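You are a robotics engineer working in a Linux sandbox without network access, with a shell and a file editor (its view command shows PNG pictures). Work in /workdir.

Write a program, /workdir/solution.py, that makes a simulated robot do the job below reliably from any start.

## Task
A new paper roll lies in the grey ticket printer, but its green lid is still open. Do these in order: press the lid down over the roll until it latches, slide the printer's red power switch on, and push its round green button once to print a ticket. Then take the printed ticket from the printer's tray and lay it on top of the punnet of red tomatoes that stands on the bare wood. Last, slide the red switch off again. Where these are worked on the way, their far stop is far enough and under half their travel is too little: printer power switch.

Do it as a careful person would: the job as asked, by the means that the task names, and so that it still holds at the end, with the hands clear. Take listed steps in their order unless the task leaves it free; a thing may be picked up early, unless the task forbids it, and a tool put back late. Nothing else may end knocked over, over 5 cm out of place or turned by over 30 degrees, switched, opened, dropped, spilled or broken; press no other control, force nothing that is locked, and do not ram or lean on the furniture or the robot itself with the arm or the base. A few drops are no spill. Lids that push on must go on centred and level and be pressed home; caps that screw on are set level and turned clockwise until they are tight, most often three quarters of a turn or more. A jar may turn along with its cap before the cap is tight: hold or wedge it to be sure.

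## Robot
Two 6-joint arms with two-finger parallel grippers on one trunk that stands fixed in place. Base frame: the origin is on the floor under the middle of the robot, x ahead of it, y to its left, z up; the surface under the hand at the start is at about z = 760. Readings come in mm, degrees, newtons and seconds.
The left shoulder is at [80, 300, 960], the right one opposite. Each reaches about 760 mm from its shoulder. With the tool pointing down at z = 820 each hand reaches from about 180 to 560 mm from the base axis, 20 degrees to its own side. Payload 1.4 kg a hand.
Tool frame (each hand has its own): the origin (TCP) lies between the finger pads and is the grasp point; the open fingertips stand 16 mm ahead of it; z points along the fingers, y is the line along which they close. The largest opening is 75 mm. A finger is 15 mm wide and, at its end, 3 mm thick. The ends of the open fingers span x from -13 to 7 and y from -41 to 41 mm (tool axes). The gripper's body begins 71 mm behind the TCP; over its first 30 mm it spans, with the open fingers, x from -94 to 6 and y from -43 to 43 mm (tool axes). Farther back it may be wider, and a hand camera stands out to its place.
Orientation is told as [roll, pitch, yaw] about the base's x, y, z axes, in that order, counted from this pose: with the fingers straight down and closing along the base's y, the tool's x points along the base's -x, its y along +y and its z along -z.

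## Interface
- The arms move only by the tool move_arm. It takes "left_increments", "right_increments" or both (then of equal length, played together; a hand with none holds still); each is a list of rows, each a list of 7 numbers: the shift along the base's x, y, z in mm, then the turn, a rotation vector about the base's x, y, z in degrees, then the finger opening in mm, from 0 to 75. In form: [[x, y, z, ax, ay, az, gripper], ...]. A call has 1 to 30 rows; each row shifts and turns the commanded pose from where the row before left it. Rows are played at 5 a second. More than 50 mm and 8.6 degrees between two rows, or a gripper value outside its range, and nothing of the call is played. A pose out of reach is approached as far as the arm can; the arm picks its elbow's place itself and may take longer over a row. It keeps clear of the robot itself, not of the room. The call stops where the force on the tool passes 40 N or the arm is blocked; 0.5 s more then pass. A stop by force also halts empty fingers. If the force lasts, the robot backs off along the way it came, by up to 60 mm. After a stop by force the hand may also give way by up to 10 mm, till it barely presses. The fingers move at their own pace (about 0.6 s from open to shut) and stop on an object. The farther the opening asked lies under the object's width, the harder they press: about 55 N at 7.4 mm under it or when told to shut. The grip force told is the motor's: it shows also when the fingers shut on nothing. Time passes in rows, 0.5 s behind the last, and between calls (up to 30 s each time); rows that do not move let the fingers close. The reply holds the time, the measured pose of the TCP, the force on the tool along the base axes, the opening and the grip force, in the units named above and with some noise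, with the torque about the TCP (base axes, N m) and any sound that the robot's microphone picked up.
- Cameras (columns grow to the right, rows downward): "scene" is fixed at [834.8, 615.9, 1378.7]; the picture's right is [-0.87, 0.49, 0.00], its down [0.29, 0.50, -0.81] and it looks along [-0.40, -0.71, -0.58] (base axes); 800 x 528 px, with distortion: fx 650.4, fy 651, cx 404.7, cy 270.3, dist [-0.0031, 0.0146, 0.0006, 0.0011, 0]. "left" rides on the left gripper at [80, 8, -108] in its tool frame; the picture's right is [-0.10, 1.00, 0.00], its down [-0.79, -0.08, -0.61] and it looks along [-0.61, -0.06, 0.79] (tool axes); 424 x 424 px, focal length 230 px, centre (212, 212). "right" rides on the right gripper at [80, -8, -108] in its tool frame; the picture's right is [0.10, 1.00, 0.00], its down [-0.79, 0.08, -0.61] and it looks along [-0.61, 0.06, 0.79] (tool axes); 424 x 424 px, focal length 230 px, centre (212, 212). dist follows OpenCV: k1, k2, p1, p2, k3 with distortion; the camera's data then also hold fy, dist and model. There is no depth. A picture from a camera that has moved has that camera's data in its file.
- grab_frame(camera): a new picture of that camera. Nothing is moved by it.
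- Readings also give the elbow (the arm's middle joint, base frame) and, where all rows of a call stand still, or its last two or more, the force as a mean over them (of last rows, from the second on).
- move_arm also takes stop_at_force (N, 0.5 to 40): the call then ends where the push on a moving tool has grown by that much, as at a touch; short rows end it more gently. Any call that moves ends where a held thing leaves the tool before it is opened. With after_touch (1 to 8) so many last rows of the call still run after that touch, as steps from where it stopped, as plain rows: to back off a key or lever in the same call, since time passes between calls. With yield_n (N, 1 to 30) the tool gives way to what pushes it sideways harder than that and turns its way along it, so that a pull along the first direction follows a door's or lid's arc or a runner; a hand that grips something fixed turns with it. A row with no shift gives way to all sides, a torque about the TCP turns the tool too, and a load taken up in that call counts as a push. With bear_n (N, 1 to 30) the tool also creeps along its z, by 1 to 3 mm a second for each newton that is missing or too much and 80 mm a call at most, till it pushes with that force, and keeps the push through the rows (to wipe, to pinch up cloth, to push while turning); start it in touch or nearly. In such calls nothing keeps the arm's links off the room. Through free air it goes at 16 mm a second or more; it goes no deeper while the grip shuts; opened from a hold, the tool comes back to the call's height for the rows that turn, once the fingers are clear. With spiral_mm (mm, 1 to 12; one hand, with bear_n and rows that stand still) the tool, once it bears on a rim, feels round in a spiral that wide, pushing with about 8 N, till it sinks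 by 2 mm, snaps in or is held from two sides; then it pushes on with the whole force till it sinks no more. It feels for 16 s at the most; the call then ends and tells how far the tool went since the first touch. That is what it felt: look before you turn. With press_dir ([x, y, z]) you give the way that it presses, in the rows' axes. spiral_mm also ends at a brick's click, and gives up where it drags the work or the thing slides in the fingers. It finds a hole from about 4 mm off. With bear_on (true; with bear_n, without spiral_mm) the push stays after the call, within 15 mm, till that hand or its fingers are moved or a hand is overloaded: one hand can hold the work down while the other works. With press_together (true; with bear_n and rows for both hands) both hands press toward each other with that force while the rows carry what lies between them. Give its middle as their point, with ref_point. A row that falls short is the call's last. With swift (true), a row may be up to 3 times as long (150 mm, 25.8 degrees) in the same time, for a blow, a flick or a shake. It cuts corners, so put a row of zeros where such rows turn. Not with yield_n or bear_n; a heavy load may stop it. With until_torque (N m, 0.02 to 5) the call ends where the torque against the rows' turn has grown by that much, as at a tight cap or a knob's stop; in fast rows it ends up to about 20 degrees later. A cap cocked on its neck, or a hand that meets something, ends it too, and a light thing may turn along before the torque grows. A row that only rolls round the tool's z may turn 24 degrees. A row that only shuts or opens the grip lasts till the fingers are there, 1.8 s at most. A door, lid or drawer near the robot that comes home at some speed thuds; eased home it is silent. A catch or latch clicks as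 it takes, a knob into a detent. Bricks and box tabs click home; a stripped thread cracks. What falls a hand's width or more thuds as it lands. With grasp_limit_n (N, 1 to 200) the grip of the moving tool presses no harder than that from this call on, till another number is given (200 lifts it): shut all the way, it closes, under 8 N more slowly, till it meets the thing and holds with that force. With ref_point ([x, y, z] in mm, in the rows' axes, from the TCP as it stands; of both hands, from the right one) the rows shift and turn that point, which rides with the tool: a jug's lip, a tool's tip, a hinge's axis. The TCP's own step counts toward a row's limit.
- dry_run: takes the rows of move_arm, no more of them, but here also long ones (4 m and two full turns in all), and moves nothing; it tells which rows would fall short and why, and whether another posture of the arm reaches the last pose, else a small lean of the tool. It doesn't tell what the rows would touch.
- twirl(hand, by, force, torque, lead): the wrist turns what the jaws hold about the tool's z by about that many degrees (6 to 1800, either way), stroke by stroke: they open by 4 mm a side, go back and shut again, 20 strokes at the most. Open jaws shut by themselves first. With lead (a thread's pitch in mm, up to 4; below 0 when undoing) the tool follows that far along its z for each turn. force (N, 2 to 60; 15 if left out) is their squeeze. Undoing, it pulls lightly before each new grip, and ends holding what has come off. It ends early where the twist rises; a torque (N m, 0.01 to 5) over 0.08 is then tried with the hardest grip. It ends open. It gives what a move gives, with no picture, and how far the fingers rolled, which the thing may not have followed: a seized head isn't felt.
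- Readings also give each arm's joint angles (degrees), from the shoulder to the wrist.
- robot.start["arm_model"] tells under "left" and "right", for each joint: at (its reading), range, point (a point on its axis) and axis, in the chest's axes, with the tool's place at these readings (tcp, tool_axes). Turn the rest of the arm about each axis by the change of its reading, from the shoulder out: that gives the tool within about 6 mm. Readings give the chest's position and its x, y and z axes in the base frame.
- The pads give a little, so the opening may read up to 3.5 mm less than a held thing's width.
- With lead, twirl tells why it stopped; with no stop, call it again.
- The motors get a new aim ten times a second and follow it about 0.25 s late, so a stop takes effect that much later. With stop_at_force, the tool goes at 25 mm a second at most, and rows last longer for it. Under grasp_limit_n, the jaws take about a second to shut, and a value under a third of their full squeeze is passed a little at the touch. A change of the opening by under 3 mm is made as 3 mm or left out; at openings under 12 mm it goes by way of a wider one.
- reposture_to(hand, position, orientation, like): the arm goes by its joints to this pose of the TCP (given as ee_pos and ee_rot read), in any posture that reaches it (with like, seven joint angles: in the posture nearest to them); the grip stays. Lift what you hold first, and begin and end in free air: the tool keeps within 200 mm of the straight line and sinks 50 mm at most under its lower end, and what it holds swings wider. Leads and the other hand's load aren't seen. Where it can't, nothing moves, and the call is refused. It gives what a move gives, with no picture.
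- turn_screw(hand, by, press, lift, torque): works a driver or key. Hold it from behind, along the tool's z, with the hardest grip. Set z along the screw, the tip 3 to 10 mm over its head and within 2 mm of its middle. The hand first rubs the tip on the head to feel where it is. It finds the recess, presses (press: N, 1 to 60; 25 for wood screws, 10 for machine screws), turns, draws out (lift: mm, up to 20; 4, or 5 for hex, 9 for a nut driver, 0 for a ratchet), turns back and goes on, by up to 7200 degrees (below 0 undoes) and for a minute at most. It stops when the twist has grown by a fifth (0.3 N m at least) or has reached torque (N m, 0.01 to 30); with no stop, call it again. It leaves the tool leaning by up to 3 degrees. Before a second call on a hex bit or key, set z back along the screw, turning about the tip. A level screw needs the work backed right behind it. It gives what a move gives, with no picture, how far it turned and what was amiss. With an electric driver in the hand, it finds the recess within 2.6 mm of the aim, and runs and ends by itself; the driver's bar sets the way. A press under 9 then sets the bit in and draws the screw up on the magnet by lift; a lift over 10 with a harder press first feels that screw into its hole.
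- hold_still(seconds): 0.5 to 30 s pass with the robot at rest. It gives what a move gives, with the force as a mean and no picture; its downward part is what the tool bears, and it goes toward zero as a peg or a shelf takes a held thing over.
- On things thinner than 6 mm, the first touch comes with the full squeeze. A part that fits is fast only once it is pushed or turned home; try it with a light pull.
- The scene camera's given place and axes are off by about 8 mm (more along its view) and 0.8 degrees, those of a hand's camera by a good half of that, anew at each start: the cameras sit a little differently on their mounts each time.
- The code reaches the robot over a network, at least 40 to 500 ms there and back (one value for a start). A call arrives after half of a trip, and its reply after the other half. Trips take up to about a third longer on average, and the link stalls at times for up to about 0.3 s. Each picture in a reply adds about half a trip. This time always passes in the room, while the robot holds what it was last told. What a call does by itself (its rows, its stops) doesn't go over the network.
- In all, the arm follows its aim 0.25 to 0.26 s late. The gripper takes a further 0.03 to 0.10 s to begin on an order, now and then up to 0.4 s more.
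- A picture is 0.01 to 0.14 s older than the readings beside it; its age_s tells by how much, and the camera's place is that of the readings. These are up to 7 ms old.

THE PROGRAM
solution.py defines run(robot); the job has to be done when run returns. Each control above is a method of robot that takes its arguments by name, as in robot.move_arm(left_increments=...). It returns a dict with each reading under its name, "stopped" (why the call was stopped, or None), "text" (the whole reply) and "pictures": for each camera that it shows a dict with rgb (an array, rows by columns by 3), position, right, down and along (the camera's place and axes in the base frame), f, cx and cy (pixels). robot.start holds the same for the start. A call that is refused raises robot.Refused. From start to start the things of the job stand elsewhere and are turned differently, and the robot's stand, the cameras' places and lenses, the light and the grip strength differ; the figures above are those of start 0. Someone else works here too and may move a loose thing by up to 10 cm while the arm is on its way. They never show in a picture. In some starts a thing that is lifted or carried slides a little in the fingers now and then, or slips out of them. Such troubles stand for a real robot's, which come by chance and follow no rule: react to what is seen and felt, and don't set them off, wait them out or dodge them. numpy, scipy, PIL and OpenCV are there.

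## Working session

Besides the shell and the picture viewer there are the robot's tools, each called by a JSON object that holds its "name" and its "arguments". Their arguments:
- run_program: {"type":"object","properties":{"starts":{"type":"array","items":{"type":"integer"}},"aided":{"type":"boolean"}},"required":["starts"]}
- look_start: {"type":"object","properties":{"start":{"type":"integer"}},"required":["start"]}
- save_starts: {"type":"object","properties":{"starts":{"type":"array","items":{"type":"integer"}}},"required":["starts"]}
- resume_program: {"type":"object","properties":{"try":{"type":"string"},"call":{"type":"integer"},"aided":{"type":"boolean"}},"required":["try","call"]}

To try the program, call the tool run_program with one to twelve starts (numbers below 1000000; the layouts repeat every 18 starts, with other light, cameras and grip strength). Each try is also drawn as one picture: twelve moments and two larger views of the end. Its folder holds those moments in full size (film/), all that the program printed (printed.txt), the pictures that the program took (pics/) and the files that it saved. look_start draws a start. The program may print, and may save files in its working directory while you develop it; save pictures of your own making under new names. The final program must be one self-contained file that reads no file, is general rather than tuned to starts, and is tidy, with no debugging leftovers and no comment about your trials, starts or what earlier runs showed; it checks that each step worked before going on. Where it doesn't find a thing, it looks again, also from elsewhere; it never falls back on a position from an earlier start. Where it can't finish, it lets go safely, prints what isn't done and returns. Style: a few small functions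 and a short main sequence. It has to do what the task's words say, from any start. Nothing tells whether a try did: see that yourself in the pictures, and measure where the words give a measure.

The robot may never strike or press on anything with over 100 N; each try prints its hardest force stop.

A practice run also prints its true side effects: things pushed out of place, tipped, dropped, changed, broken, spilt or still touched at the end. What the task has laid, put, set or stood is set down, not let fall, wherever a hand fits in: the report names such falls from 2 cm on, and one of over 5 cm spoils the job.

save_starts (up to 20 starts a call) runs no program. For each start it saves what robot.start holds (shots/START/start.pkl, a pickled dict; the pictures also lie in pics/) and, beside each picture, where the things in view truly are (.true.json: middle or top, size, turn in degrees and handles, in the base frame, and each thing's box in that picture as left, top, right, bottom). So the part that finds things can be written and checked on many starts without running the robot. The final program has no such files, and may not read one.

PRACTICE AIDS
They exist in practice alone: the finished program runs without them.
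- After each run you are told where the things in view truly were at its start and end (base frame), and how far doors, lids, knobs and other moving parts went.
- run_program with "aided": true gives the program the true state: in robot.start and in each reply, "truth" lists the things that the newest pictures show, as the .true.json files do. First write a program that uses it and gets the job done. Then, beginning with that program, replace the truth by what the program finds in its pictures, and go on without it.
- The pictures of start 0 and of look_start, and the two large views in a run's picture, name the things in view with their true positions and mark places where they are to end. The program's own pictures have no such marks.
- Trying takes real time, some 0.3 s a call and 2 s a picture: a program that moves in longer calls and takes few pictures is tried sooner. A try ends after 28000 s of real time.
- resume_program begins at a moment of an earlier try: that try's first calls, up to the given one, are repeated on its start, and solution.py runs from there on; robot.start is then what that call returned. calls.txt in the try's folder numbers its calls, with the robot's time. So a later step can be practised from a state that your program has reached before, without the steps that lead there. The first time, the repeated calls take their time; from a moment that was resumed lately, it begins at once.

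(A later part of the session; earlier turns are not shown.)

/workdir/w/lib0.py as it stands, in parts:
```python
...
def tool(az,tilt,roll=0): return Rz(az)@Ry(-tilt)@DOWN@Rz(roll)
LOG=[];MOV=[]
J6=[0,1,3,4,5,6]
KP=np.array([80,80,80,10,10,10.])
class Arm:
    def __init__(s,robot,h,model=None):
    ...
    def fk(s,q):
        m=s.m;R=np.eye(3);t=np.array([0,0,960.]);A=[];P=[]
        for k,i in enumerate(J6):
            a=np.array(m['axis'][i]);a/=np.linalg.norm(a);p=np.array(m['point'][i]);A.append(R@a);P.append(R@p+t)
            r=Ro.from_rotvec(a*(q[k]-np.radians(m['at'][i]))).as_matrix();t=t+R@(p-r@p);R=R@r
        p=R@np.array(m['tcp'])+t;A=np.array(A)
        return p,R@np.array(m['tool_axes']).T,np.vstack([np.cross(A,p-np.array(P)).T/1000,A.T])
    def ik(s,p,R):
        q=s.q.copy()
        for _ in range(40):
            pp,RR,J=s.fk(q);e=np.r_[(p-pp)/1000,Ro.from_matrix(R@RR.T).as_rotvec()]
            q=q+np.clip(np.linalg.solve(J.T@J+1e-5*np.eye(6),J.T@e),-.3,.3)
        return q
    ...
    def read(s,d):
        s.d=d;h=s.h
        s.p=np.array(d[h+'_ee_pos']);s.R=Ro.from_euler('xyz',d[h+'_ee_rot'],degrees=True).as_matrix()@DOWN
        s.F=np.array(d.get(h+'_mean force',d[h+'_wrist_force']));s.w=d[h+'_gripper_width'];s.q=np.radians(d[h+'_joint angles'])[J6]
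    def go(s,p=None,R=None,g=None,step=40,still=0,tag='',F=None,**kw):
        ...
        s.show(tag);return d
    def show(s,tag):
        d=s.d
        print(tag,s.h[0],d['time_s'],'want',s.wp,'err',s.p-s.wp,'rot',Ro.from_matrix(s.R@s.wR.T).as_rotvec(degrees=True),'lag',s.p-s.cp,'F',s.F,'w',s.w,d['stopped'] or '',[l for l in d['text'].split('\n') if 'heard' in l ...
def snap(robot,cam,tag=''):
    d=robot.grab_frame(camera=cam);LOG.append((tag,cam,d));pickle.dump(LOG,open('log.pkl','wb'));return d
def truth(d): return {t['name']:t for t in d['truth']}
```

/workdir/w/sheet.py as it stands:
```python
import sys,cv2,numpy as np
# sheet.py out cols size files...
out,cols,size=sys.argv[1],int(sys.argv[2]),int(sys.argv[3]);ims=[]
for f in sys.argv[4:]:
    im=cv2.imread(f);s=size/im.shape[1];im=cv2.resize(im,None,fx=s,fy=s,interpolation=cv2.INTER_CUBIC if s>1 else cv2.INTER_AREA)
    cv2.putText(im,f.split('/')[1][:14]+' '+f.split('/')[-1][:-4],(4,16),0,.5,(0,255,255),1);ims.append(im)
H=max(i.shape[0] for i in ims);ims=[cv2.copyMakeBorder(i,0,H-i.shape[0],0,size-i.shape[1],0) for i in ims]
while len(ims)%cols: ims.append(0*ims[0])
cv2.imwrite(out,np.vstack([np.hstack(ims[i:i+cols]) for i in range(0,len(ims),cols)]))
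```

{"name": "run_program", "arguments": {"starts": [12,3,2], "aided": true}}

```text
start 12: the program ran to its end; ended at 56 s after 60 calls; force stops 0; side effects: none; picture: runs/006_start12/film.png
truly, at the start (base frame, mm): printer lid middle [686.0, 20.0, 899.0], turned to 59.6 degrees (shut 0.0, open 105.0); printer power switch middle [573.0, 63.0, 859.0], slid to 0.0 (shut 0.0, open 24.0); print button middle [575.0, -12.0, 856.0], slid to -0.0 (shut 0.0, open 3.0); tomato punnet middle [574.0, -270.0, 793.0], turned 136.0 degrees; scrap tub middle [450.0, -535.0, 825.0], turned -88.0 degrees; tools drawer middle [517.0, -405.0, 651.0], slid to 0.0 (shut 0.0, open 340.0); supplies drawer middle [517.0, 85.0, 651.0], slid to 0.0 (shut 0.0, open 340.0); printer lid release lever middle [631.0, -53.0, 834.0], slid to -0.0 (shut 0.0, open 6.0); ticket printer middle [596.0, 20.0, 806.0], turned -90.0 degrees; ticket roll middle [656.0, 20.0, 814.0], turned 0.0 degrees
truly, at the end (base frame, mm): printer lid middle [686.0, 20.0, 899.0], turned to 59.6 degrees (shut 0.0, open 105.0); printer power switch middle [573.0, 63.0, 859.0], slid to 0.0 (shut 0.0, open 24.0); print button middle [575.0, -12.0, 856.0], slid to -0.0 (shut 0.0, open 3.0); tomato punnet middle [574.0, -270.0, 793.0], turned 136.0 degrees; scrap tub middle [450.0, -535.0, 825.0], turned -88.0 degrees; tools drawer middle [517.0, -405.0, 651.0], slid to 0.0 (shut 0.0, open 340.0); printer lid release lever middle [631.0, -53.0, 834.0], slid to -0.0 (shut 0.0, open 6.0); ticket printer middle [596.0, 20.0, 806.0], turned -90.0 degrees; supplies drawer middle [517.0, 85.0, 651.0], slid to 0.0 (shut 0.0, open 340.0)
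truly, parts that move: printer lid turns from 0 (shut) to 105 (open) degrees: 59.6 at the start, 59.6 to 59.6 on the way, 59.6 at the end; printer power switch slides from 0 (shut) to 24 (open) mm: 0 at the start, 0 to 0 on the way, 0 at the end; print button slides from 0 (shut) to 3 (open) mm: -0 at the start, -0 to -0 on the way, -0 at the end; tools drawer slides from 0 (shut) to 340 (open) mm: 0 at the start, 0 to 0 on the way, 0 at the end; supplies drawer slides from 0 (shut) to 340 (open) mm: 0 at the start, 0 to 0 on the way, 0 at the end; printer lid release lever slides from 0 (shut) to 6 (open) mm: -0 at the start, -0 to -0 on the way, -0 at the end
  0.1 -4.3] w 0.0  
r r 31.2 want [511.9 -23.1 953.7] err [-0.2  0.9  6.5] rot [ 0.5 -0.2  0.1] lag [-0.2  0.9  6.5] F [-3.6 -2.9  0.5] w 0.0  
   dq [0.01, 0.55, 0.47, -0.6, 0.27, -0.19]
r r 33.0 want [507.8  28.9 967.4] err [-0.7 -3.8 -0.5] rot [-0.4  0.4 -0.5] lag [-0.7 -3.8 -0.5] F [-5.8 -4.8 -1.2] w 0.0  
   dq [0.17, 0.31, -0.17, -0.71, -0.29, -0.07]
r r 35.5 want [505.3  -1.2 923.9] err [-0.4  3.5  2. ] rot [-0.2 -0.   0.6] lag [-0.4  3.5  2. ] F [0.7 1.6 0.8] w 0.0  
   dq [-0.31, -0.13, 0.74, -0.66, 0.12, 0.31]
r r 37.8 want [488.3  -3.4 965.9] err [  0.5  -2.2 -10.3] rot [-0.7  0.8 -0.4] lag [  0.5  -2.2 -10.3] F [ 2.   1.2 -2.1] w 0.0  
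   dq [0.14, -0.97, -0.38, 0.3, -0.28, -0.05]
r r 39.1 want [457.7  13.2 911. ] err [2.6 0.1 5.9] rot [ 0.2 -0.6  0.1] lag [2.6 0.1 5.9] F [ 2.2 -0.6  2.5] w 0.0  
   dq [0.18, 0.38, 0.47, -0.14, 0.05, 0.38]
r r 40.1 want [460.   20.5 914. ] err [-1.4  0.8  2.3] rot [ 0.1 -0.6  0.3] lag [-1.4  0.8  2.3] F [-2.5 -1.6  1.8] w 0.0  
   dq [-0.25, 0.52, -0.57, 0.61, -0.17, 0.29]
r r 41.8 want [489.7 -14.5 924.5] err [-2.2  1.4  2.3] rot [ 0.3 -0.6  0.7] lag [-2.2  1.4  2.3] F [-4.9 -3.1 -1.1] w 0.0  
   dq [-0.21, 0.73, -0.95, 0.95, 0.25, 0.39]
r r 44.3 want [473.3   5.2 943.2] err [ 1.7 -1.5  3.1] rot [ 0.4 -0.5 -0.6] lag [ 1.7 -1.5  3.1] F [-4.6 -4.7 -0.9] w 0.0  
   dq [0.18, 0.39, -0.18, 0.36, -0.29, -0.27]
r r 45.4 want [480.8  19.1 947.6] err [ 1.3 -0.7 -1.5] rot [-0.4  0.4  0.5] lag [ 1.3 -0.7 -1.5] F [-0.6  0.2  0.2] w 0.0  
   dq [0.27, -0.45, 0.62, -0.65, 0.54, 0.51]
r r 46.9 want [491.6  20.9 918.7] err [-1.7  1.   3.2] rot [-0.2 -0.5  0.4] lag [-1.7  1.   3.2] F [-3.1 -1.4  1.5] w 0.0  
   dq [-0.29, 0.55, -0.29, 0.06, -0.2, 0.42]
r r 48.7 want [505.4  -5.1 959.8] err [ 0.3  0.8 -4.4] rot [0.  0.9 0.1] lag [ 0.3  0.8 -4.4] F [3.8 2.6 0.1] w 0.0  
   dq [0.15, -0.69, 0.58, -0.68, 0.53, -0.39]
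r r 50.4 want [495.2 -13.6 952.2] err [-1.3 -1.   2.5] rot [-0.  -0.4  0.1] lag [-1.3 -1.   2.5] F [-5.2 -5.1 -1.3] w 0.0  
   dq [-0.07, 0.7, -0.69, 0.38, -0.16, 0.28]
r r 51.7 want [459.6  -7.2 935.8] err [ 0.3  1.4 -5.9] rot [-0.9  0.3  0.1] lag [ 0.3  1.4 -5.9] F [4.7 3.9 0.6] w 0.0  
   dq [-0.32, -1.03, 0.49, -0.2, -0.57, 0.26]
r r 53.2 want [474.5 -13.8 961.8] err [ 1.4  0.2 -5.7] rot [-0.3  0.9  0.1] lag [ 1.4  0.2 -5.7] F [5.7 2.9 0.2] w 0.0  
   dq [0.2, -0.97, 0.56, -0.46, 0.37, -0.11]
 r 55.6 want [ 350. -300. 1000.] err [-0.6  0.7 -2.3] rot [-0.2  0.2  0.3] lag [-0.6  0.7 -2.3] F [-5.2 -1.  -4.2] w 0.0

start 3: the program ran to its end; ended at 59 s after 60 calls; force stops 0; side effects: none; picture: runs/006_start3/film.png
truly, at the start (base frame, mm): printer lid middle [686.0, 70.0, 899.0], turned to 59.6 degrees (shut 0.0, open 105.0); printer power switch middle [573.0, 113.0, 859.0], slid to 0.0 (shut 0.0, open 24.0); print button middle [575.0, 38.0, 856.0], slid to -0.0 (shut 0.0, open 3.0); tomato punnet middle [638.0, -96.0, 793.0], turned 163.0 degrees; scrap tub middle [450.0, -485.0, 825.0], turned -88.0 degrees; tools drawer middle [517.0, -355.0, 651.0], slid to 0.0 (shut 0.0, open 340.0); supplies drawer middle [517.0, 135.0, 651.0], slid to 0.0 (shut 0.0, open 340.0); ticket printer middle [596.0, 70.0, 806.0], turned -90.0 degrees; ticket roll middle [656.0, 70.0, 814.0], turned 0.0 degrees; printer lid release lever middle [631.0, -3.0, 834.0], slid to -0.0 (shut 0.0, open 6.0); label strip middle [750.0, -460.0, 760.0], turned -89.0 degrees; vegetable label middle [750.0, -472.0, 761.0], turned -89.0 degrees
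truly, at the end (base frame, mm): printer lid middle [686.0, 70.0, 899.0], turned to 59.6 degrees (shut 0.0, open 105.0); printer power switch middle [573.0, 113.0, 859.0], slid to 0.0 (shut 0.0, open 24.0); print button middle [575.0, 38.0, 856.0], slid to -0.0 (shut 0.0, open 3.0); tomato punnet middle [638.0, -96.0, 793.0], turned 163.0 degrees; scrap tub middle [450.0, -485.0, 825.0], turned -88.0 degrees; tools drawer middle [517.0, -355.0, 651.0], slid to 0.0 (shut 0.0, open 340.0); ticket printer middle [596.0, 70.0, 806.0], turned -90.0 degrees; supplies drawer middle [517.0, 135.0, 651.0], slid to 0.0 (shut 0.0, open 340.0); ticket roll middle [656.0, 70.0, 814.0], turned 0.0 degrees; printer lid release lever middle [631.0, -3.0, 834.0], slid to -0.0 (shut 0.0, open 6.0)
truly, parts that move: printer lid turns from 0 (shut) to 105 (open) degrees: 59.6 at the start, 59.6 to 59.6 on the way, 59.6 at the end; printer power switch slides from 0 (shut) to 24 (open) mm: 0 at the start, 0 to 0 on the way, 0 at the end; print button slides from 0 (shut) to 3 (open) mm: -0 at the start, -0 to -0 on the way, -0 at the end; tools drawer slides from 0 (shut) to 340 (open) mm: 0 at the start, 0 to 0 on the way, 0 at the end; supplies drawer slides from 0 (shut) to 340 (open) mm: 0 at the start, 0 to 0 on the way, 0 at the end; printer lid release lever slides from 0 (shut) to 6 (open) mm: -0 at the start, -0 to -0 on the way, -0 at the end
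.6  0.8 -2.9] w 0.0  
r r 32.5 want [511.9  26.9 953.7] err [-1.8 -1.3  2.2] rot [0.3 0.1 0.1] lag [-1.8 -1.3  2.2] F [1.6 1.2 1.9] w 0.0  
   dq [0.08, 0.67, -0.56, -0.02, 0.27, -0.13]
r r 34.5 want [507.8  78.9 967.4] err [-0.  -2.5  2.1] rot [ 0.1  0.1 -0.6] lag [-0.  -2.5  2.1] F [-4.2 -5.  -1.4] w 0.0  
   dq [0.09, 0.4, -0.11, -0.35, -0.4, -0.4]
r r 37.0 want [505.3  48.8 923.9] err [-2.8  2.5 -6.4] rot [-0.9  0.8  0.8] lag [-2.8  2.5 -6.4] F [ 4.5  4.7 -0.6] w 0.0  
   dq [-0.31, -0.72, 0.38, -0.68, 0.35, 0.39]
r r 39.4 want [488.3  46.6 965.9] err [-0.  -1.5 -9.6] rot [-0.6  0.8 -0.4] lag [-0.  -1.5 -9.6] F [-0.2 -1.  -3. ] w 0.0  
   dq [0.06, -0.84, -0.31, 0.13, -0.26, -0.3]
r r 40.9 want [457.7  63.2 911. ] err [0.7 2.6 8.4] rot [ 0.7 -0.6  0.5] lag [0.7 2.6 8.4] F [-1.  -4.1  1.4] w 0.0  
   dq [-0.04, 0.71, 0.33, 0.04, 0.4, 0.29]
r r 42.0 want [460.   70.5 914. ] err [-2.1  0.9  3.5] rot [-0.2 -0.8  0. ] lag [-2.1  0.9  3.5] F [-3.5 -2.5 -0.2] w 0.0  
   dq [-0.5, 0.63, -0.47, 0.33, -0.85, 0.28]
r r 43.8 want [489.7  35.5 924.5] err [-1.2  1.4  4. ] rot [ 0.1 -0.5  0.4] lag [-1.2  1.4  4. ] F [-3.5 -2.7 -0.4] w 0.0  
   dq [-0.21, 0.56, -0.26, 0.25, 0.0, 0.3]
r r 46.4 want [473.3  55.2 943.2] err [ 0.2 -0.1  4.2] rot [ 0.6 -0.5 -0.6] lag [ 0.2 -0.1  4.2] F [-4.  -4.7 -1. ] w 0.0  
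   dq [-0.08, 0.61, -0.4, 0.49, -0.45, -0.51]
r r 47.8 want [480.8  69.1 947.6] err [ 0.7 -1.  -2.5] rot [-0.5  0.3  0.1] lag [ 0.7 -1.  -2.5] F [-1.8 -1.6 -0.3] w 0.0  
   dq [0.13, -0.39, 0.34, -0.44, 0.1, 0.27]
r r 49.3 want [491.6  70.9 918.7] err [-1.9  1.8  4.9] rot [-0.2 -0.5  0.2] lag [-1.9  1.8  4.9] F [-2.5 -1.   1.6] w 0.0  
   dq [-0.45, 0.47, 0.18, -0.38, -0.57, 0.19]
r r 51.3 want [505.4  44.9 959.8] err [ 0.3  1.1 -6.4] rot [-0.3  0.7 -0.3] lag [ 0.3  1.1 -6.4] F [5.6 4.8 0.2] w 0.0  
   dq [-0.07, -0.95, 0.49, -0.33, -0.15, -0.41]
r r 53.0 want [495.2  36.4 952.2] err [-1.6  1.   4. ] rot [ 0.1 -0.2  0.6] lag [-1.6  1.   4. ] F [-5.  -5.3 -1.7] w 0.0  
   dq [-0.12, 0.55, -0.08, -0.13, 0.32, 0.41]
r r 54.4 want [459.6  42.8 935.8] err [-0.8  2.4 -5.3] rot [-0.9  0.2  0.4] lag [-0.8  2.4 -5.3] F [ 5.3  6.5 -0.6] w 0.0  
   dq [-0.41, -0.95, 0.58, -0.31, -0.42, 0.4]
r r 56.0 want [474.5  36.2 961.8] err [-0.7  2.1 -5.6] rot [-0.2  1.   0. ] lag [-0.7  2.1 -5.6] F [ 4.4  3.1 -0.5] w 0.0  
   dq [-0.12, -0.87, 0.6, -0.7, 0.19, -0.51]
 r 58.9 want [ 350. -300. 1000.] err [-2.8  1.2 -3.6] rot [-0.3  0.3 -0.2] lag [-2.8  1.2 -3.6] F [ 0.2  1.2 -1.8] w 0.0

start 2: the program ran to its end; ended at 57 s after 60 calls; force stops 0; side effects: none; picture: runs/006_start2/film.png
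truly, at the start (base frame, mm): printer lid middle [586.0, -30.0, 899.0], turned to 59.6 degrees (shut 0.0, open 105.0); printer power switch middle [473.0, 13.0, 859.0], slid to 0.0 (shut 0.0, open 24.0); print button middle [475.0, -62.0, 856.0], slid to -0.0 (shut 0.0, open 3.0); tomato punnet middle [574.0, -230.0, 793.0], turned -136.0 degrees; printer lid release lever middle [531.0, -103.0, 834.0], slid to -0.0 (shut 0.0, open 6.0); scrap tub middle [350.0, -585.0, 825.0], turned -88.0 degrees; ticket printer middle [496.0, -30.0, 806.0], turned -90.0 degrees; ticket roll middle [556.0, -30.0, 814.0], turned 0.0 degrees; label strip middle [650.0, -560.0, 760.0], turned -89.0 degrees; vegetable label middle [650.0, -572.0, 761.0], turned -89.0 degrees
truly, at the end (base frame, mm): printer lid middle [586.0, -30.0, 899.0], turned to 59.6 degrees (shut 0.0, open 105.0); printer power switch middle [473.0, 13.0, 859.0], slid to 0.0 (shut 0.0, open 24.0); print button middle [475.0, -62.0, 856.0], slid to -0.0 (shut 0.0, open 3.0); tomato punnet middle [574.0, -230.0, 793.0], turned -136.0 degrees; printer lid release lever middle [531.0, -103.0, 834.0], slid to -0.0 (shut 0.0, open 6.0); scrap tub middle [350.0, -585.0, 825.0], turned -88.0 degrees; ticket printer middle [496.0, -30.0, 806.0], turned -90.0 degrees; ticket roll middle [556.0, -30.0, 814.0], turned 0.0 degrees
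truly, parts that move: printer lid turns from 0 (shut) to 105 (open) degrees: 59.6 at the start, 59.6 to 59.6 on the way, 59.6 at the end; printer power switch slides from 0 (shut) to 24 (open) mm: 0 at the start, 0 to 0 on the way, 0 at the end; print button slides from 0 (shut) to 3 (open) mm: -0 at the start, -0 to -0 on the way, -0 at the end; printer lid release lever slides from 0 (shut) to 6 (open) mm: -0 at the start, -0 to -0 on the way, -0 at the end
.4 -5.7] F [-3.7  0.1 -3.1] w 0.0  
r r 32.1 want [411.9 -73.1 953.7] err [0.3 1.1 2.2] rot [ 0.2 -0.1  0.2] lag [0.3 1.1 2.2] F [4.3 1.9 1.9] w 0.0  
   dq [-0.03, 0.11, 0.25, -0.13, 0.18, 0.04]
r r 34.0 want [407.8 -21.1 967.4] err [-2.2 -3.3 -1.9] rot [ 0.1  0.5 -0.5] lag [-2.2 -3.3 -1.9] F [-2.4 -4.4 -0.5] w 0.0  
   dq [0.12, 0.51, -0.68, -0.22, -0.09, -0.5]
r r 36.5 want [405.3 -51.2 923.9] err [-0.5  3.4  5.1] rot [ 0.2 -0.5  0.7] lag [-0.5  3.4  5.1] F [-0.2  0.5  2.2] w 0.0  
   dq [-0.34, 0.47, 0.38, -0.24, 0.24, 0.36]
r r 38.9 want [388.3 -53.4 965.9] err [ 0.9 -1.5 -4.3] rot [-0.2  0.2 -0.6] lag [ 0.9 -1.5 -4.3] F [ 1.5  0.8 -1.8] w 0.0  
   dq [0.1, -0.49, -0.4, 0.59, -0.41, -0.26]
r r 40.1 want [357.7 -36.8 911. ] err [1.6 1.8 5.3] rot [ 0.6 -0.4  0.4] lag [1.6 1.8 5.3] F [ 0.5 -0.7  0.8] w 0.0  
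   dq [0.18, 0.51, 0.35, 0.02, 0.52, 0.38]
r r 41.2 want [360.  -29.5 914. ] err [-2.4 -0.4 -1. ] rot [-0.3 -0.4  0.2] lag [-2.4 -0.4 -1. ] F [-1.5  0.1 -0.8] w 0.0  
   dq [-0.46, 0.33, -0.7, 0.51, -0.59, 0.23]
r r 43.0 want [389.7 -64.5 924.5] err [-1.1 -0.7 -3.6] rot [-0.3  0.   0.3] lag [-1.1 -0.7 -3.6] F [-2.1 -0.9 -1.9] w 0.0  
   dq [-0.02, -0.16, -0.64, 0.66, 0.06, 0.37]
r r 45.5 want [373.3 -44.8 943.2] err [ 0.1 -1.5  0.7] rot [ 0.2 -0.2 -0.5] lag [ 0.1 -1.5  0.7] F [-3.  -3.7 -1.5] w 0.0  
   dq [0.08, 0.34, -0.34, 0.22, -0.29, -0.35]
r r 46.6 want [380.8 -30.9 947.6] err [ 0.6 -0.6  1.2] rot [-0.2  0.4  0.2] lag [ 0.6 -0.6  1.2] F [-0.5 -0.2 -0.2] w 0.0  
   dq [0.27, -0.08, 0.67, -0.98, 0.45, 0.23]
r r 48.1 want [391.6 -29.1 918.7] err [-1.7  0.   1.8] rot [-0.4 -0.4  0.2] lag [-1.7  0.   1.8] F [-2.9 -2.1  1.1] w 0.0  
   dq [-0.4, 0.46, -0.14, -0.24, -0.56, 0.32]
r r 50.0 want [405.4 -55.1 959.8] err [ 0.8  2.1 -1.7] rot [-0.   0.7  0.1] lag [ 0.8  2.1 -1.7] F [3.6 2.9 0.1] w 0.0  
   dq [0.02, -0.73, 0.82, -0.69, 0.32, -0.34]
r r 51.8 want [395.2 -63.6 952.2] err [-0.8 -0.   2.1] rot [0.2 0.  0.2] lag [-0.8 -0.   2.1] F [-2.9 -3.4 -1.3] w 0.0  
   dq [0.05, 0.39, 0.07, -0.32, 0.32, 0.09]
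r r 53.1 want [359.6 -57.2 935.8] err [ 0.8  2.3 -0.1] rot [-0.4 -0.1  0.4] lag [ 0.8  2.3 -0.1] F [3.5 4.7 1.5] w 0.0  
   dq [-0.35, -0.56, 0.62, -0.21, -0.32, 0.29]
r r 54.6 want [374.5 -63.8 961.8] err [ 0.8  0.9 -0.7] rot [ 0.1  0.6 -0. ] lag [ 0.8  0.9 -0.7] F [0.7 0.5 0.8] w 0.0  
   dq [0.13, -0.47, 0.6, -0.6, 0.3, -0.32]
 r 56.8 want [ 350. -300. 1000.] err [-1.7  1.6 -0.5] rot [-0.  -0.1 -0.1] lag [-1.7  1.6 -0.5] F [-4.8  0.5 -4.3] w 0.0
```

```bash
cd /workdir; python3 - <<'E'
s=open('w/lib0.py').read()
s=s.replace("    def show(s,tag):","""    def settle(s,p,R,tag='',n=3,**kw):
        B=np.radians([.22,.62,.55,.55,.3,.33]);qt=s.ik(p,R)
        for k in range(n):
            e=qt-s.ik(s.p,s.R)
            if k and np.linalg.norm(s.p-p)<1.5: break
            pc,Rc,_=s.fk(qt+np.clip(e*4,-B,B)+np.radians([0,-.15,0,0,0,0]))
            s.go(pc,Rc,tag=None,**kw)
        s.wp,s.wR=p,R;s.show(tag+f'/{k}')
    def show(s,tag):
        if tag is None: return""")
s=s.replace("LOG=[];MOV=[]","""LOG=[];MOV=[]
import builtins
def print(*a):
    with open('out.txt','a') as f: builtins.print(*a,file=f)""")
open('w/lib0.py','w').write(s)
E
cat w/lib0.py > solution.py; cat >> solution.py <<'E'
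def run(robot):
    T=truth(robot.start);c=np.array(T['ticket printer']['centre']);c[2]=760
    L=Arm(robot,'left')
    L.go(L.cp+[0,0,100],g=0,tag='up')
    R=tool(-25,58,30)
    def tip(p): return c+np.array(p)-16*R[:,2]
    L.go(tip([20,0,220]),R,tag='view')
    L.go(tip([85,0,200]),R,tag='over')
    for a in (62,50,35,20,12):
        r=80;t=np.radians(a);R=tool(-25,46+a/5,30)
        L.go(tip([114-r*np.cos(t)+8*np.sin(t),0,97+r*np.sin(t)+8*np.cos(t)]),R,step=10,tag=f'arc{a}')
    for f in (4,8,12):
        d=L.go(tip([33,0,110]),R,F=[0,0,-f],step=10,still=2,tag=f'press{f}')
        d=snap(robot,'left');a=truth(d).get('printer lid')['now'];print(a)
        if a<1 or d['stopped']: break
    L.go(tip([20,0,150]),R,tag='up');d=snap(robot,'left','b')
    R=tool(-25,40,0)
    L.go(tip([-23,66,130]),R,tag='sw');snap(robot,'left')
    L.settle(tip([-20,66,102]),R,step=10,tag='sw');snap(robot,'left')
    for y in (55,45,35,25,15,5,-5,-15):
        L.go(tip([-20,y,100]),R,step=5,still=2,tag=f'sw{y}');d=snap(robot,'left');a=truth(d).get('printer power switch')['now'];print(a)
        if a>22: break
    L.go(tip([-23,50,101]),R,tag='back');L.go(tip([-23,50,140]),R,tag='back');snap(robot,'left');snap(robot,'scene')
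    L.go(tip([-21,-32,125]),R,tag='bt');snap(robot,'left')
    L.settle(tip([-21,-32,108]),R,tag='bt');snap(robot,'left')
    for f in (0,2,4,6,9):
        L.go(tip([-21,-32,100]),R,F=[0,0,-f],step=10,still=2,tag=f'bt{f}');d=snap(robot,'left');a=truth(d).get('print button')['now'];print(a)
        if a>2.5: break
    L.go(tip([-21,-32,150]),R,tag='back');d=snap(robot,'left');print([t for t in d['truth'] if 'printed' in t['name']])
    L.go(tip([-100,0,150]),R,tag='back');d=snap(robot,'left');print([t for t in d['truth'] if 'printed' in t['name']])
    L.go(tip([-140,0,110]),tool(-25,45,0),tag='back',still=10);d=snap(robot,'left');print([t for t in d['truth'] if 'printed' in t['name']]);snap(robot,'scene')
    L.go(tip([-140,0,110]),tool(-25,55,70),tag='back');d=snap(robot,'left')
E
cat > w/o.sh <<'E'
#!/bin/bash
cut -c1-${2:-190} runs/$1/out.txt | paste -sd' ' | sed 's/ \([a-z0-9/-]* [lr] [0-9]\)/\n\1/g'
E
chmod +x w/o.sh
```

```text
(no output)
```

{"name": "run_program", "arguments": {"starts": [12], "aided": true}}

```text
start 12: the program ran to its end; ended at 42 s after 51 calls; force stops 0; side effects: none; picture: runs/007_start12/film.png
truly, at the start (base frame, mm): printer lid middle [686.0, 20.0, 899.0], turned to 59.6 degrees (shut 0.0, open 105.0); printer power switch middle [573.0, 63.0, 859.0], slid to 0.0 (shut 0.0, open 24.0); print button middle [575.0, -12.0, 856.0], slid to -0.0 (shut 0.0, open 3.0); tomato punnet middle [574.0, -270.0, 793.0], turned 136.0 degrees; scrap tub middle [450.0, -535.0, 825.0], turned -88.0 degrees; tools drawer middle [517.0, -405.0, 651.0], slid to 0.0 (shut 0.0, open 340.0); supplies drawer middle [517.0, 85.0, 651.0], slid to 0.0 (shut 0.0, open 340.0); printer lid release lever middle [631.0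, -53.0, 834.0], slid to -0.0 (shut 0.0, open 6.0); ticket printer middle [596.0, 20.0, 806.0], turned -90.0 degrees; ticket roll middle [656.0, 20.0, 814.0], turned 0.0 degrees
truly, at the end (base frame, mm): printer lid middle [662.0, 20.0, 857.0], turned to 0.2 degrees (shut 0.0, open 105.0); printer power switch middle [573.0, 39.0, 859.0], slid to 24.0 (shut 0.0, open 24.0); print button middle [575.0, -12.0, 856.0], slid to -0.0 (shut 0.0, open 3.0); tomato punnet middle [574.0, -270.0, 793.0], turned 136.0 degrees; ticket printer middle [596.0, 20.0, 806.0], turned -90.0 degrees; printer lid release lever middle [631.0, -53.0, 834.0], slid to -0.0 (shut 0.0, open 6.0); ticket roll middle [656.0, 20.0, 814.0], turned 0.0 degrees; scrap tub middle [450.0, -535.0, 825.0], turned -88.0 degrees; tools drawer middle [517.0, -405.0, 651.0], slid to 0.0 (shut 0.0, open 340.0); vegetable label middle [750.0, -522.0, 761.0], turned -89.0 degrees
truly, parts that move: printer lid turns from 0 (shut) to 105 (open) degrees: 59.6 at the start, 0 to 59.6 on the way, 0.2 at the end; printer power switch slides from 0 (shut) to 24 (open) mm: 0 at the start, 0 to 24 on the way, 24 at the end; print button slides from 0 (shut) to 3 (open) mm: -0 at the start, -0 to 3 on the way, -0 at the end; tools drawer slides from 0 (shut) to 340 (open) mm: 0 at the start, 0 to 0 on the way, 0 at the end; supplies drawer slides from 0 (shut) to 340 (open) mm: 0 at the start, 0 to 0 on the way, 0 at the end; printer lid release lever slides from 0 (shut) to 6 (open) mm: -0 at the start, -0 to -0 on the way, -0 at the end; packing scale tare button slides from 0 (shut) to 2 (open) mm: -0 at the start, -0 to -0 on the way, -0 at the end
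```

```bash
cd /workdir; w/o.sh 007_start12 260 | tail -n +9 | sed 's/rot \[[^]]*\]//'; python3 w/sheet.py w/z.png 3 600 $(ls runs/007_start12/pics/*left.png | tail -5) $(ls runs/007_start12/pics/*scene.png | tail -1)
```

```text
press4 l 12.5 want [618.2  25.1 880.6] err [-1.3  2.4 -2.8]  lag [18.1 -6.5 32.8] F [ 4.  -1.4  4.5] w 0.0  ['heard: click'] 0.0
up l 13.5 want [605.2  25.1 920.6] err [ -1.9   3.  -13.6]  lag [ -1.9   3.  -13.6] F [-0.7  0.7 -3.6] w 0.0  
sw l 15.1 want [563.7  90.3 902.3] err [ 0.  -2.8 -5.6]  lag [ 0.  -2.8 -5.6] F [-1.8  1.6 -1.4] w 0.0  
sw/1 l 16.6 want [566.7  90.3 874.3] err [-1.3  0.2  0.1]  lag [-0.4 -1.7  6.8] F [ 3.3 -1.6  2.2] w 0.0  
sw55 l 18.2 want [566.7  79.3 872.3] err [-0.6  1.8  3.3]  lag [-0.6  1.8  3.3] F [-4.1  2.8  0.3] w 0.0   0.0
sw45 l 19.7 want [566.7  69.3 872.3] err [0.7 3.7 3.7]  lag [0.7 3.7 3.7] F [-6.7  4.1 -0.3] w 0.0   0.4
sw35 l 21.1 want [566.7  59.3 872.3] err [2.6 7.8 6. ]  lag [2.6 7.8 6. ] F [-7.   5.2 -0.2] w 0.0   4.5
sw25 l 22.5 want [566.7  49.3 872.3] err [2.4 4.9 5. ]  lag [2.4 4.9 5. ] F [-6.6  4.7 -0.5] w 0.0   18.4
sw15 l 24.0 want [566.7  39.3 872.3] err [3.8 8.  5.4]  lag [3.8 8.  5.4] F [-7.6  5.9 -0.3] w 0.0  ['heard: click'] 24.0
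back l 24.8 want [563.7  74.3 873.3] err [ 0.3 -6.  -3. ]  lag [ 0.3 -6.  -3. ] F [ 6.5 -5.3 -1.6] w 0.0  
back l 25.6 want [563.7  74.3 912.3] err [ -2.2  -1.  -11.2]  lag [ -2.2  -1.  -11.2] F [ 3.9 -2.  -2.3] w 0.0  
bt l 27.0 want [565.7  -7.7 897.3] err [-0.4  0.2  2.6]  lag [-0.4  0.2  2.6] F [-11.6   7.5  -3.5] w 0.0  
bt/2 l 29.4 want [565.7  -7.7 880.3] err [ 0.4 -0.5  1.5]  lag [-1.1  1.1  3.9] F [-4.3  3.8  0. ] w 0.0  
bt0 l 30.6 want [565.7  -7.7 872.3] err [ 0.4 -0.6  5.2]  lag [ 0.4 -0.6  5.2] F [ 2.5 -1.4  1.4] w 0.0   0.4
bt2 l 32.1 want [565.7  -7.7 872.3] err [-0.5 -0.8  3.6]  lag [ 7.7 -5.7 18.3] F [-1.8  1.6  2.2] w 0.0   1.6
bt4 l 33.5 want [565.7  -7.7 872.3] err [-0.7 -0.4  1.5]  lag [ 16.  -10.3  30.4] F [-3.6  2.6  3.1] w 0.0  ['heard: click'] 3.0
back l 34.8 want [565.7  -7.7 922.3] err [ -2.    1.4 -12.4]  lag [ -2.    1.4 -12.4] F [ 0.3  0.2 -1.6] w 0.0   []
back l 36.0 want [486.7  24.3 922.3] err [ 0.1  0.3 -4.6]  lag [ 0.1  0.3 -4.6] F [ 8.4 -4.7  0.7] w 0.0   []
back l 39.0 want [446.7  24.3 882.3] err [-0.5  0.6 -5.2]  lag [-0.5  0.6 -5.2] F [ 4.5 -2.6 -0.9] w 0.0   []
back l 41.6 want [446.7  24.3 882.3] err [ 0.6  0.9 -1.6]  lag [ 0.6  0.9 -1.6] F [-0.8  0.6  0.3] w 0.0  
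```

View /workdir/w/z.png

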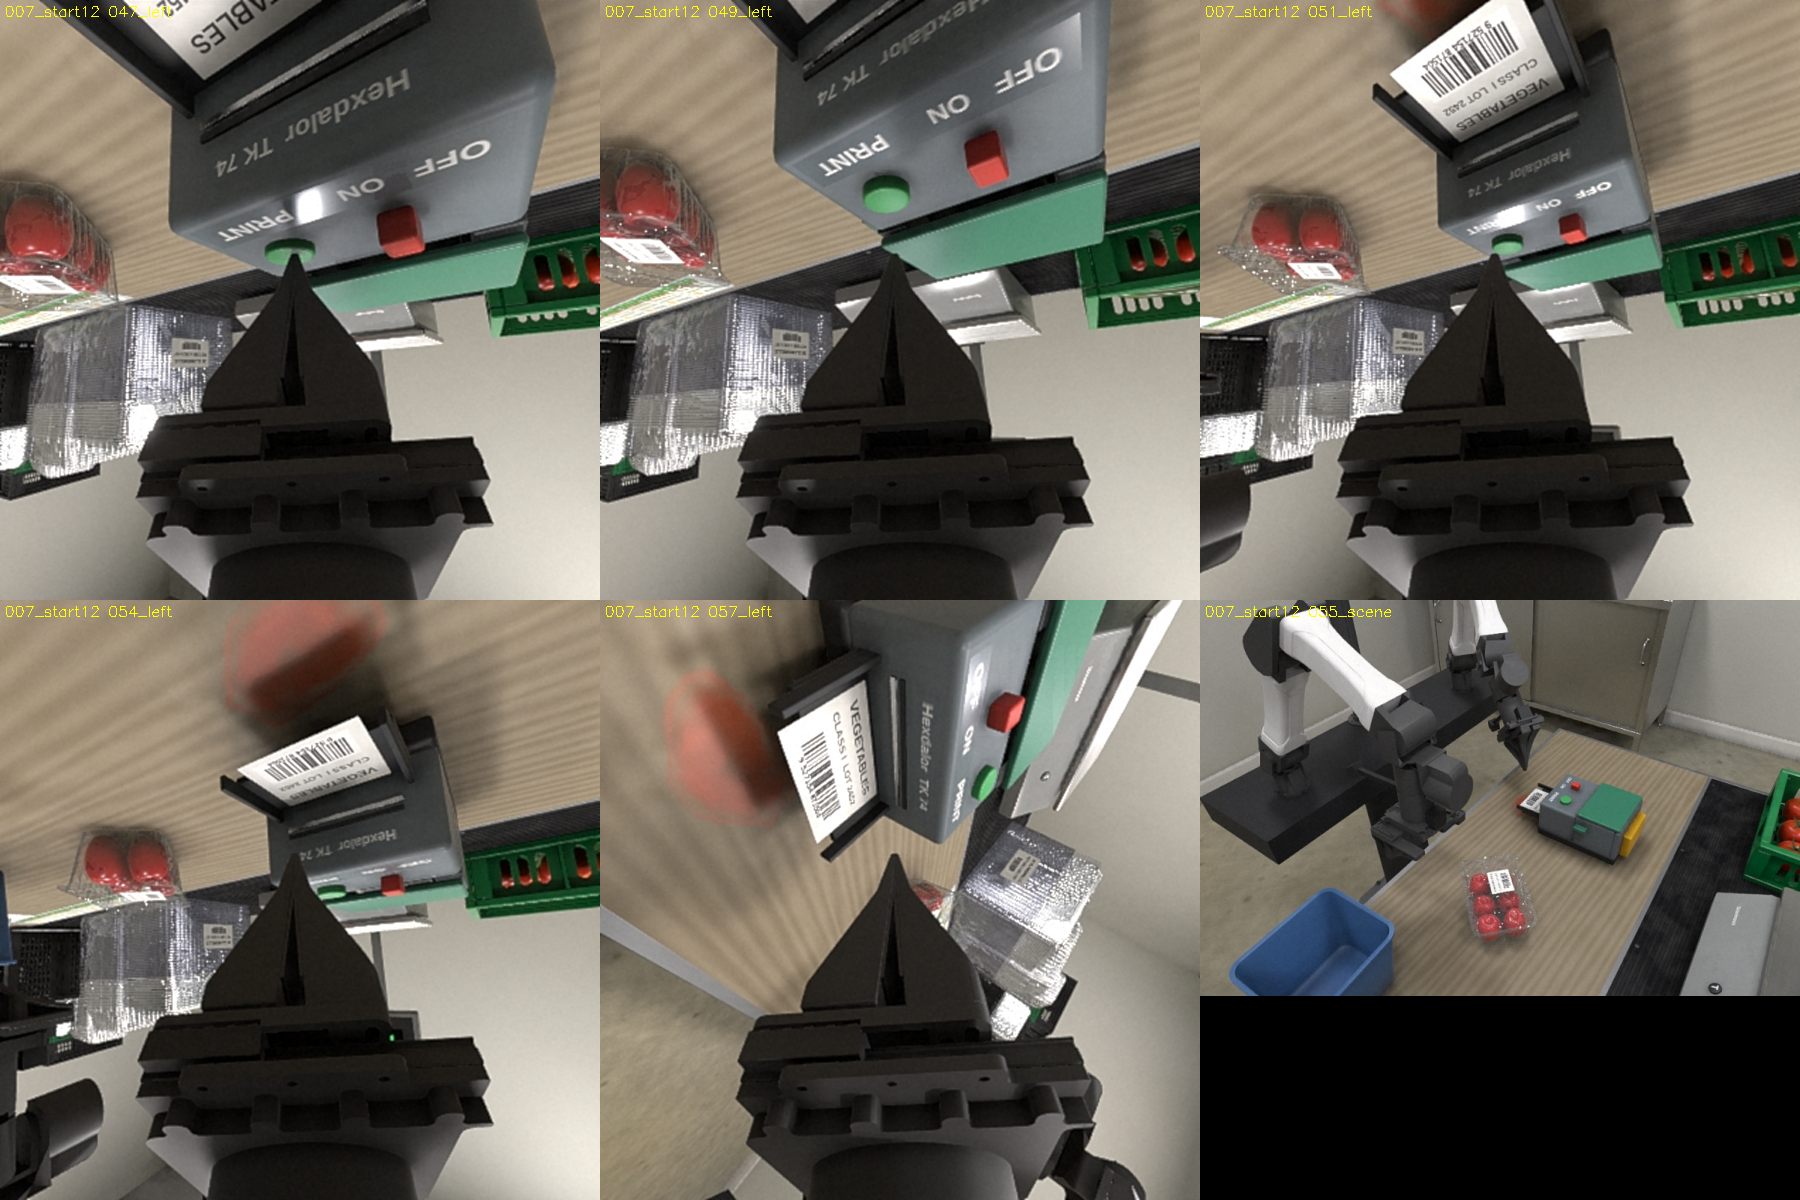

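```bash
cd /workdir; python3 -c "
import pickle
L=pickle.load(open('runs/007_start12/log.pkl','rb'))
for t,c,d in L[-5:]: print([x for x in d['truth'] if 'ticket' in x['name'] and x['name'] not in ('ticket printer','ticket roll')], [x['name'] for x in d['truth']][-4:])
"; python3 -c "
import cv2,numpy as np
a=cv2.imread('runs/007_start12/pics/057_left.png')[20:220,100:320];b=cv2.imread('runs/007_start12/pics/054_left.png')[50:250,130:350];c=cv2.imread('runs/007_start12/pics/055_scene.png')[220:320,405:515]
g=lambda im:(255*(im/255.)**0.6).astype(np.uint8)
cv2.imwrite('w/z.png',g(np.hstack([cv2.resize(x,(660,600),interpolation=cv2.INTER_CUBIC) for x in (a,b,c)])))"
```

```text
[] ['tools drawer', 'label strip', 'vegetable label', 'packing scale tare button']
[] ['scrap tub', 'tools drawer', 'label strip', 'vegetable label']
[] ['printer lid release lever', 'ticket roll', 'scrap tub', 'tools drawer']
[] ['printer lid release lever', 'ticket roll', 'scrap tub', 'tools drawer']
[] ['ticket roll', 'scrap tub', 'tools drawer', 'vegetable label']
```

View /workdir/w/z.png

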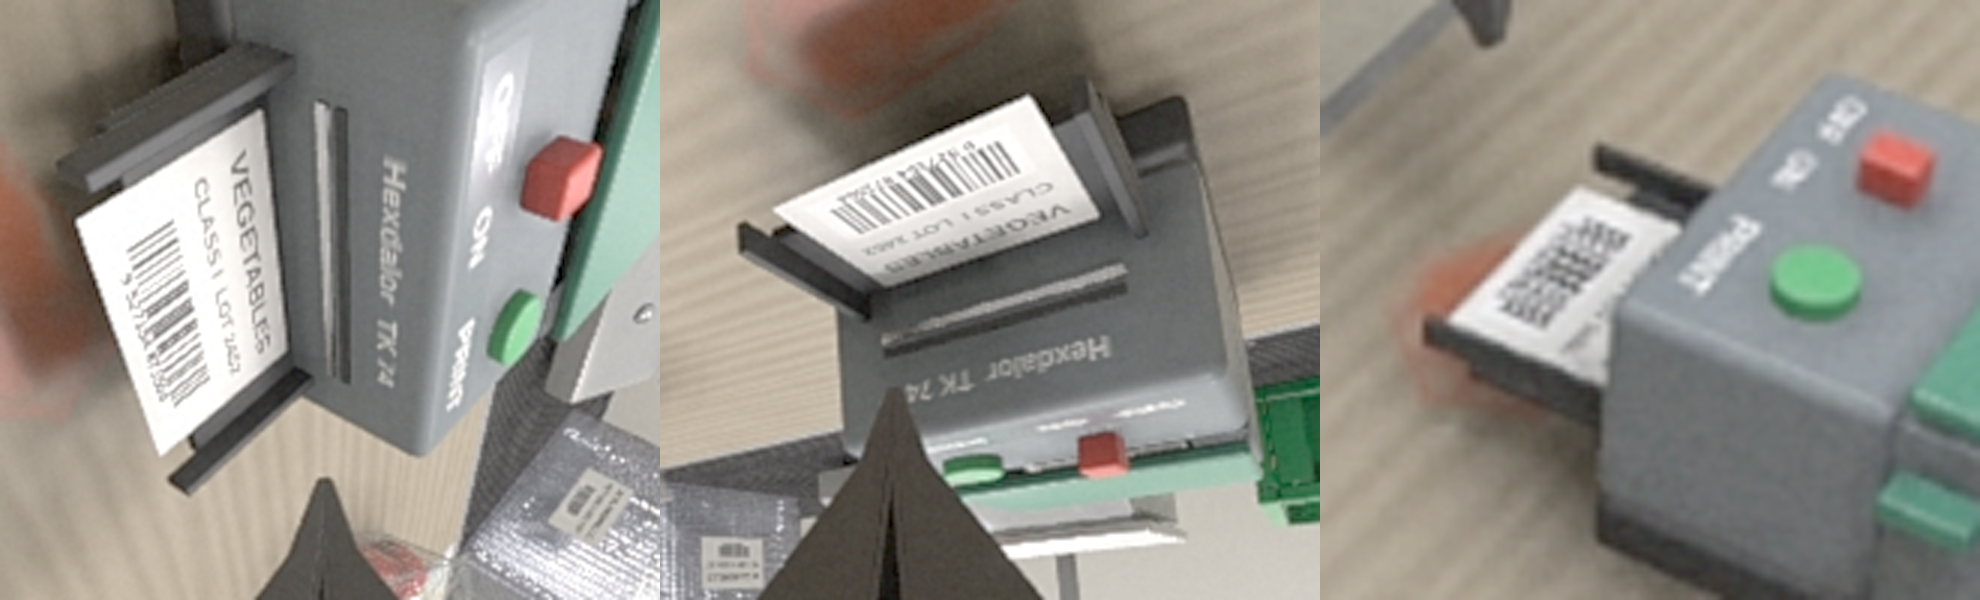

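```bash
cd /workdir; cat > w/t3.py <<'E'
import json,numpy as np
from scipy.optimize import least_squares
from scipy.spatial.transform import Rotation as Ro
np.set_printoptions(precision=1,suppress=True)
cams={k:json.load(open(f'runs/007_start12/pics/{n}.json')) for k,n in dict(a='057_left',b='054_left',c='055_scene',d='051_left').items()}
cams['e']=json.load(open('shots/16/pics/000_scene.json'));cams['f']=json.load(open('shots/8/pics/000_scene.json'));cams['g']=json.load(open('shots/3/pics/000_scene.json'))
org=dict(a=(596,20),b=(596,20),c=(596,20),d=(596,20),e=(496,20),f=(546,70),g=(596,70))
cv=dict(a=lambda u,v:(100+u/3,20+v/3),b=lambda u,v:(130+(u-660)/3,50+v/3),c=lambda u,v:(405+(u-1320)/6,220+v/6),d=lambda u,v:((u-1200)*424/600,v*424/600),
 e=lambda u,v:(250+u/4,190+v/4),f=lambda u,v:(240+(u-800)/3.2,280+v/3.2),g=lambda u,v:(260+(u-800)/3.2,250+(v-640)/3.2))
cv['h']=lambda u,v:(410+u/4,200+(v-640)/4);cams['h']=cams['c'];org['h']=org['c']
O=dict(tFL=dict(a=(77,220),b=(1032,95),c=(1579,186)),tFR=dict(a=(160,453),b=(775,210),c=(1448,318),d=(1390,76)),tBR=dict(a=(287,357),b=(880,285),d=(1459,141)),tBL=dict(a=(262,110),b=(1099,217),d=(1563,85)),
 rR=dict(a=(187,492),b=(742,250),c=(1428,320),d=(1374,99),e=(699,372),f=(1362,56),g=(1374,718),h=(52,934)),rL=dict(a=(90,180),b=(1096,95),c=(1598,146),f=(1514,184),g=(1507,873),h=(165,819)),
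 rRb=dict(a=(307,374),b=(870,318),d=(1455,159),e=(564,346)),rLb=dict(a=(293,60),b=(1142,233),d=(1584,94)),
 flR=dict(a=(194,446),b=(777,232),e=(668,380),f=(1330,92),g=(1340,752)),
 sw=dict(a=(563,178),b=(1102,455),c=(1895,170),d=(1573,229),e=(399,435),f=(1307,216),g=(1299,937),h=(389,804)),bt=dict(a=(515,327),b=(973,467),c=(1815,282),d=(1507,245),e=(445,290),f=(1181,113),g=(1188,808),h=(310,908)),
 lidTL=dict(e=(141,328),f=(1133,233),g=(1127,1013),h=(653,694)),lidTR=dict(e=(243,79),f=(922,30),g=(941,765),h=(520,863)),lidBL=dict(e=(72,404),f=(1040,440),g=(1035,1158),h=(727,888)),lidBR=dict(f=(845,230),g=(865,918),h=(606,1072)),
 topFR=dict(a=(420,452),b=(850,450),c=(1618,295),d=(1444,228),e=(558,260),f=(1222,38),g=(1228,720),h=(176,925)),topFL=dict(a=(470,42),b=(1222,385),c=(1832,78),e=(488,503),f=(1418,208),g=(1408,930),h=(322,774)))
fix=dict(sw=(-23,43,99),bt=(-21,-32,96))
K=list(cams);N=list(O)
def proj(c,P,x):
    R=Ro.from_rotvec(x[3:]/57.3).as_matrix()@np.array([c['right'],c['down'],c['along']]).T;d=R.T@(P-np.array(c['position'])-x[:3]);return np.array([c['cx'],c['cy']])+c['f']*d[:2]/d[2]
def res(x):
    C=x[:6*len(K)].reshape(-1,6);P=x[6*len(K):].reshape(-1,3);r=[]
    for k,c in zip(K,C): r+=list(c/([8,8,8,2.5,2.5,2.5] if k in 'abd' else [6,6,6,.5,.5,.5]))
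    for n,p in zip(N,P):
        for k,uv in O[n].items():
            q=p+([0,-24,0] if n=='sw' and k in 'abcd' else 0)
            r+=list(proj(cams[k],q+[*org[k],760],C[K.index(k)])-cv[k](*uv))
        if n in fix: r+=list((p-fix[n])/.5)
    return np.array(r)
s=least_squares(res,np.r_[np.zeros(6*len(K)),np.tile([-50,0,50.],len(N))],loss='soft_l1')
for n,p in zip(N,s.x[6*len(K):].reshape(-1,3)): print(n,p)
print(s.x[:6*len(K)].reshape(-1,6),np.abs(s.fun).max())
E
python3 w/t3.py
```

```text
tFL [-129.9   36.6   34.1]
tFR [-129.6  -36.    35.5]
tBR [-72.2 -37.3  36.8]
tBL [-70.5  37.   35.7]
rR [-130.1  -47.7   43.5]
rL [-130.2   48.6   42.9]
rRb [-67.9 -44.8  44.4]
rLb [-63.1  46.5  40.8]
flR [-113.6  -48.5   31. ]
sw [-22.9  42.9  99.1]
bt [-21.  -32.   95.9]
lidTL [ 67.1  62.5 177.3]
lidTR [ 67.4 -62.2 176.6]
lidBL [111.7  61.5 102.5]
lidBR [112.6 -62.4 101. ]
topFR [-63.  -60.4  88.8]
topFL [-63.5  60.8  88.8]
[[-4.2  4.   0.4  0.3 -1.  -0.5]
 [-0.9  3.4 -0.9  0.5 -0.7  0.1]
 [-1.2  0.3 -0.6 -0.1 -0.   0.4]
 [ 1.3 10.5  3.   0.4 -0.  -2.2]
 [ 2.1  0.4  4.8 -0.3 -0.3  0.4]
 [-0.1  0.3 -1.1  0.1 -0.1 -0.5]
 [-0.1 -0.8  1.9 -0.2  0.2 -0. ]
 [-2.   2.8 -2.8 -0.   0.   0.4]] 4.472979898935961
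```

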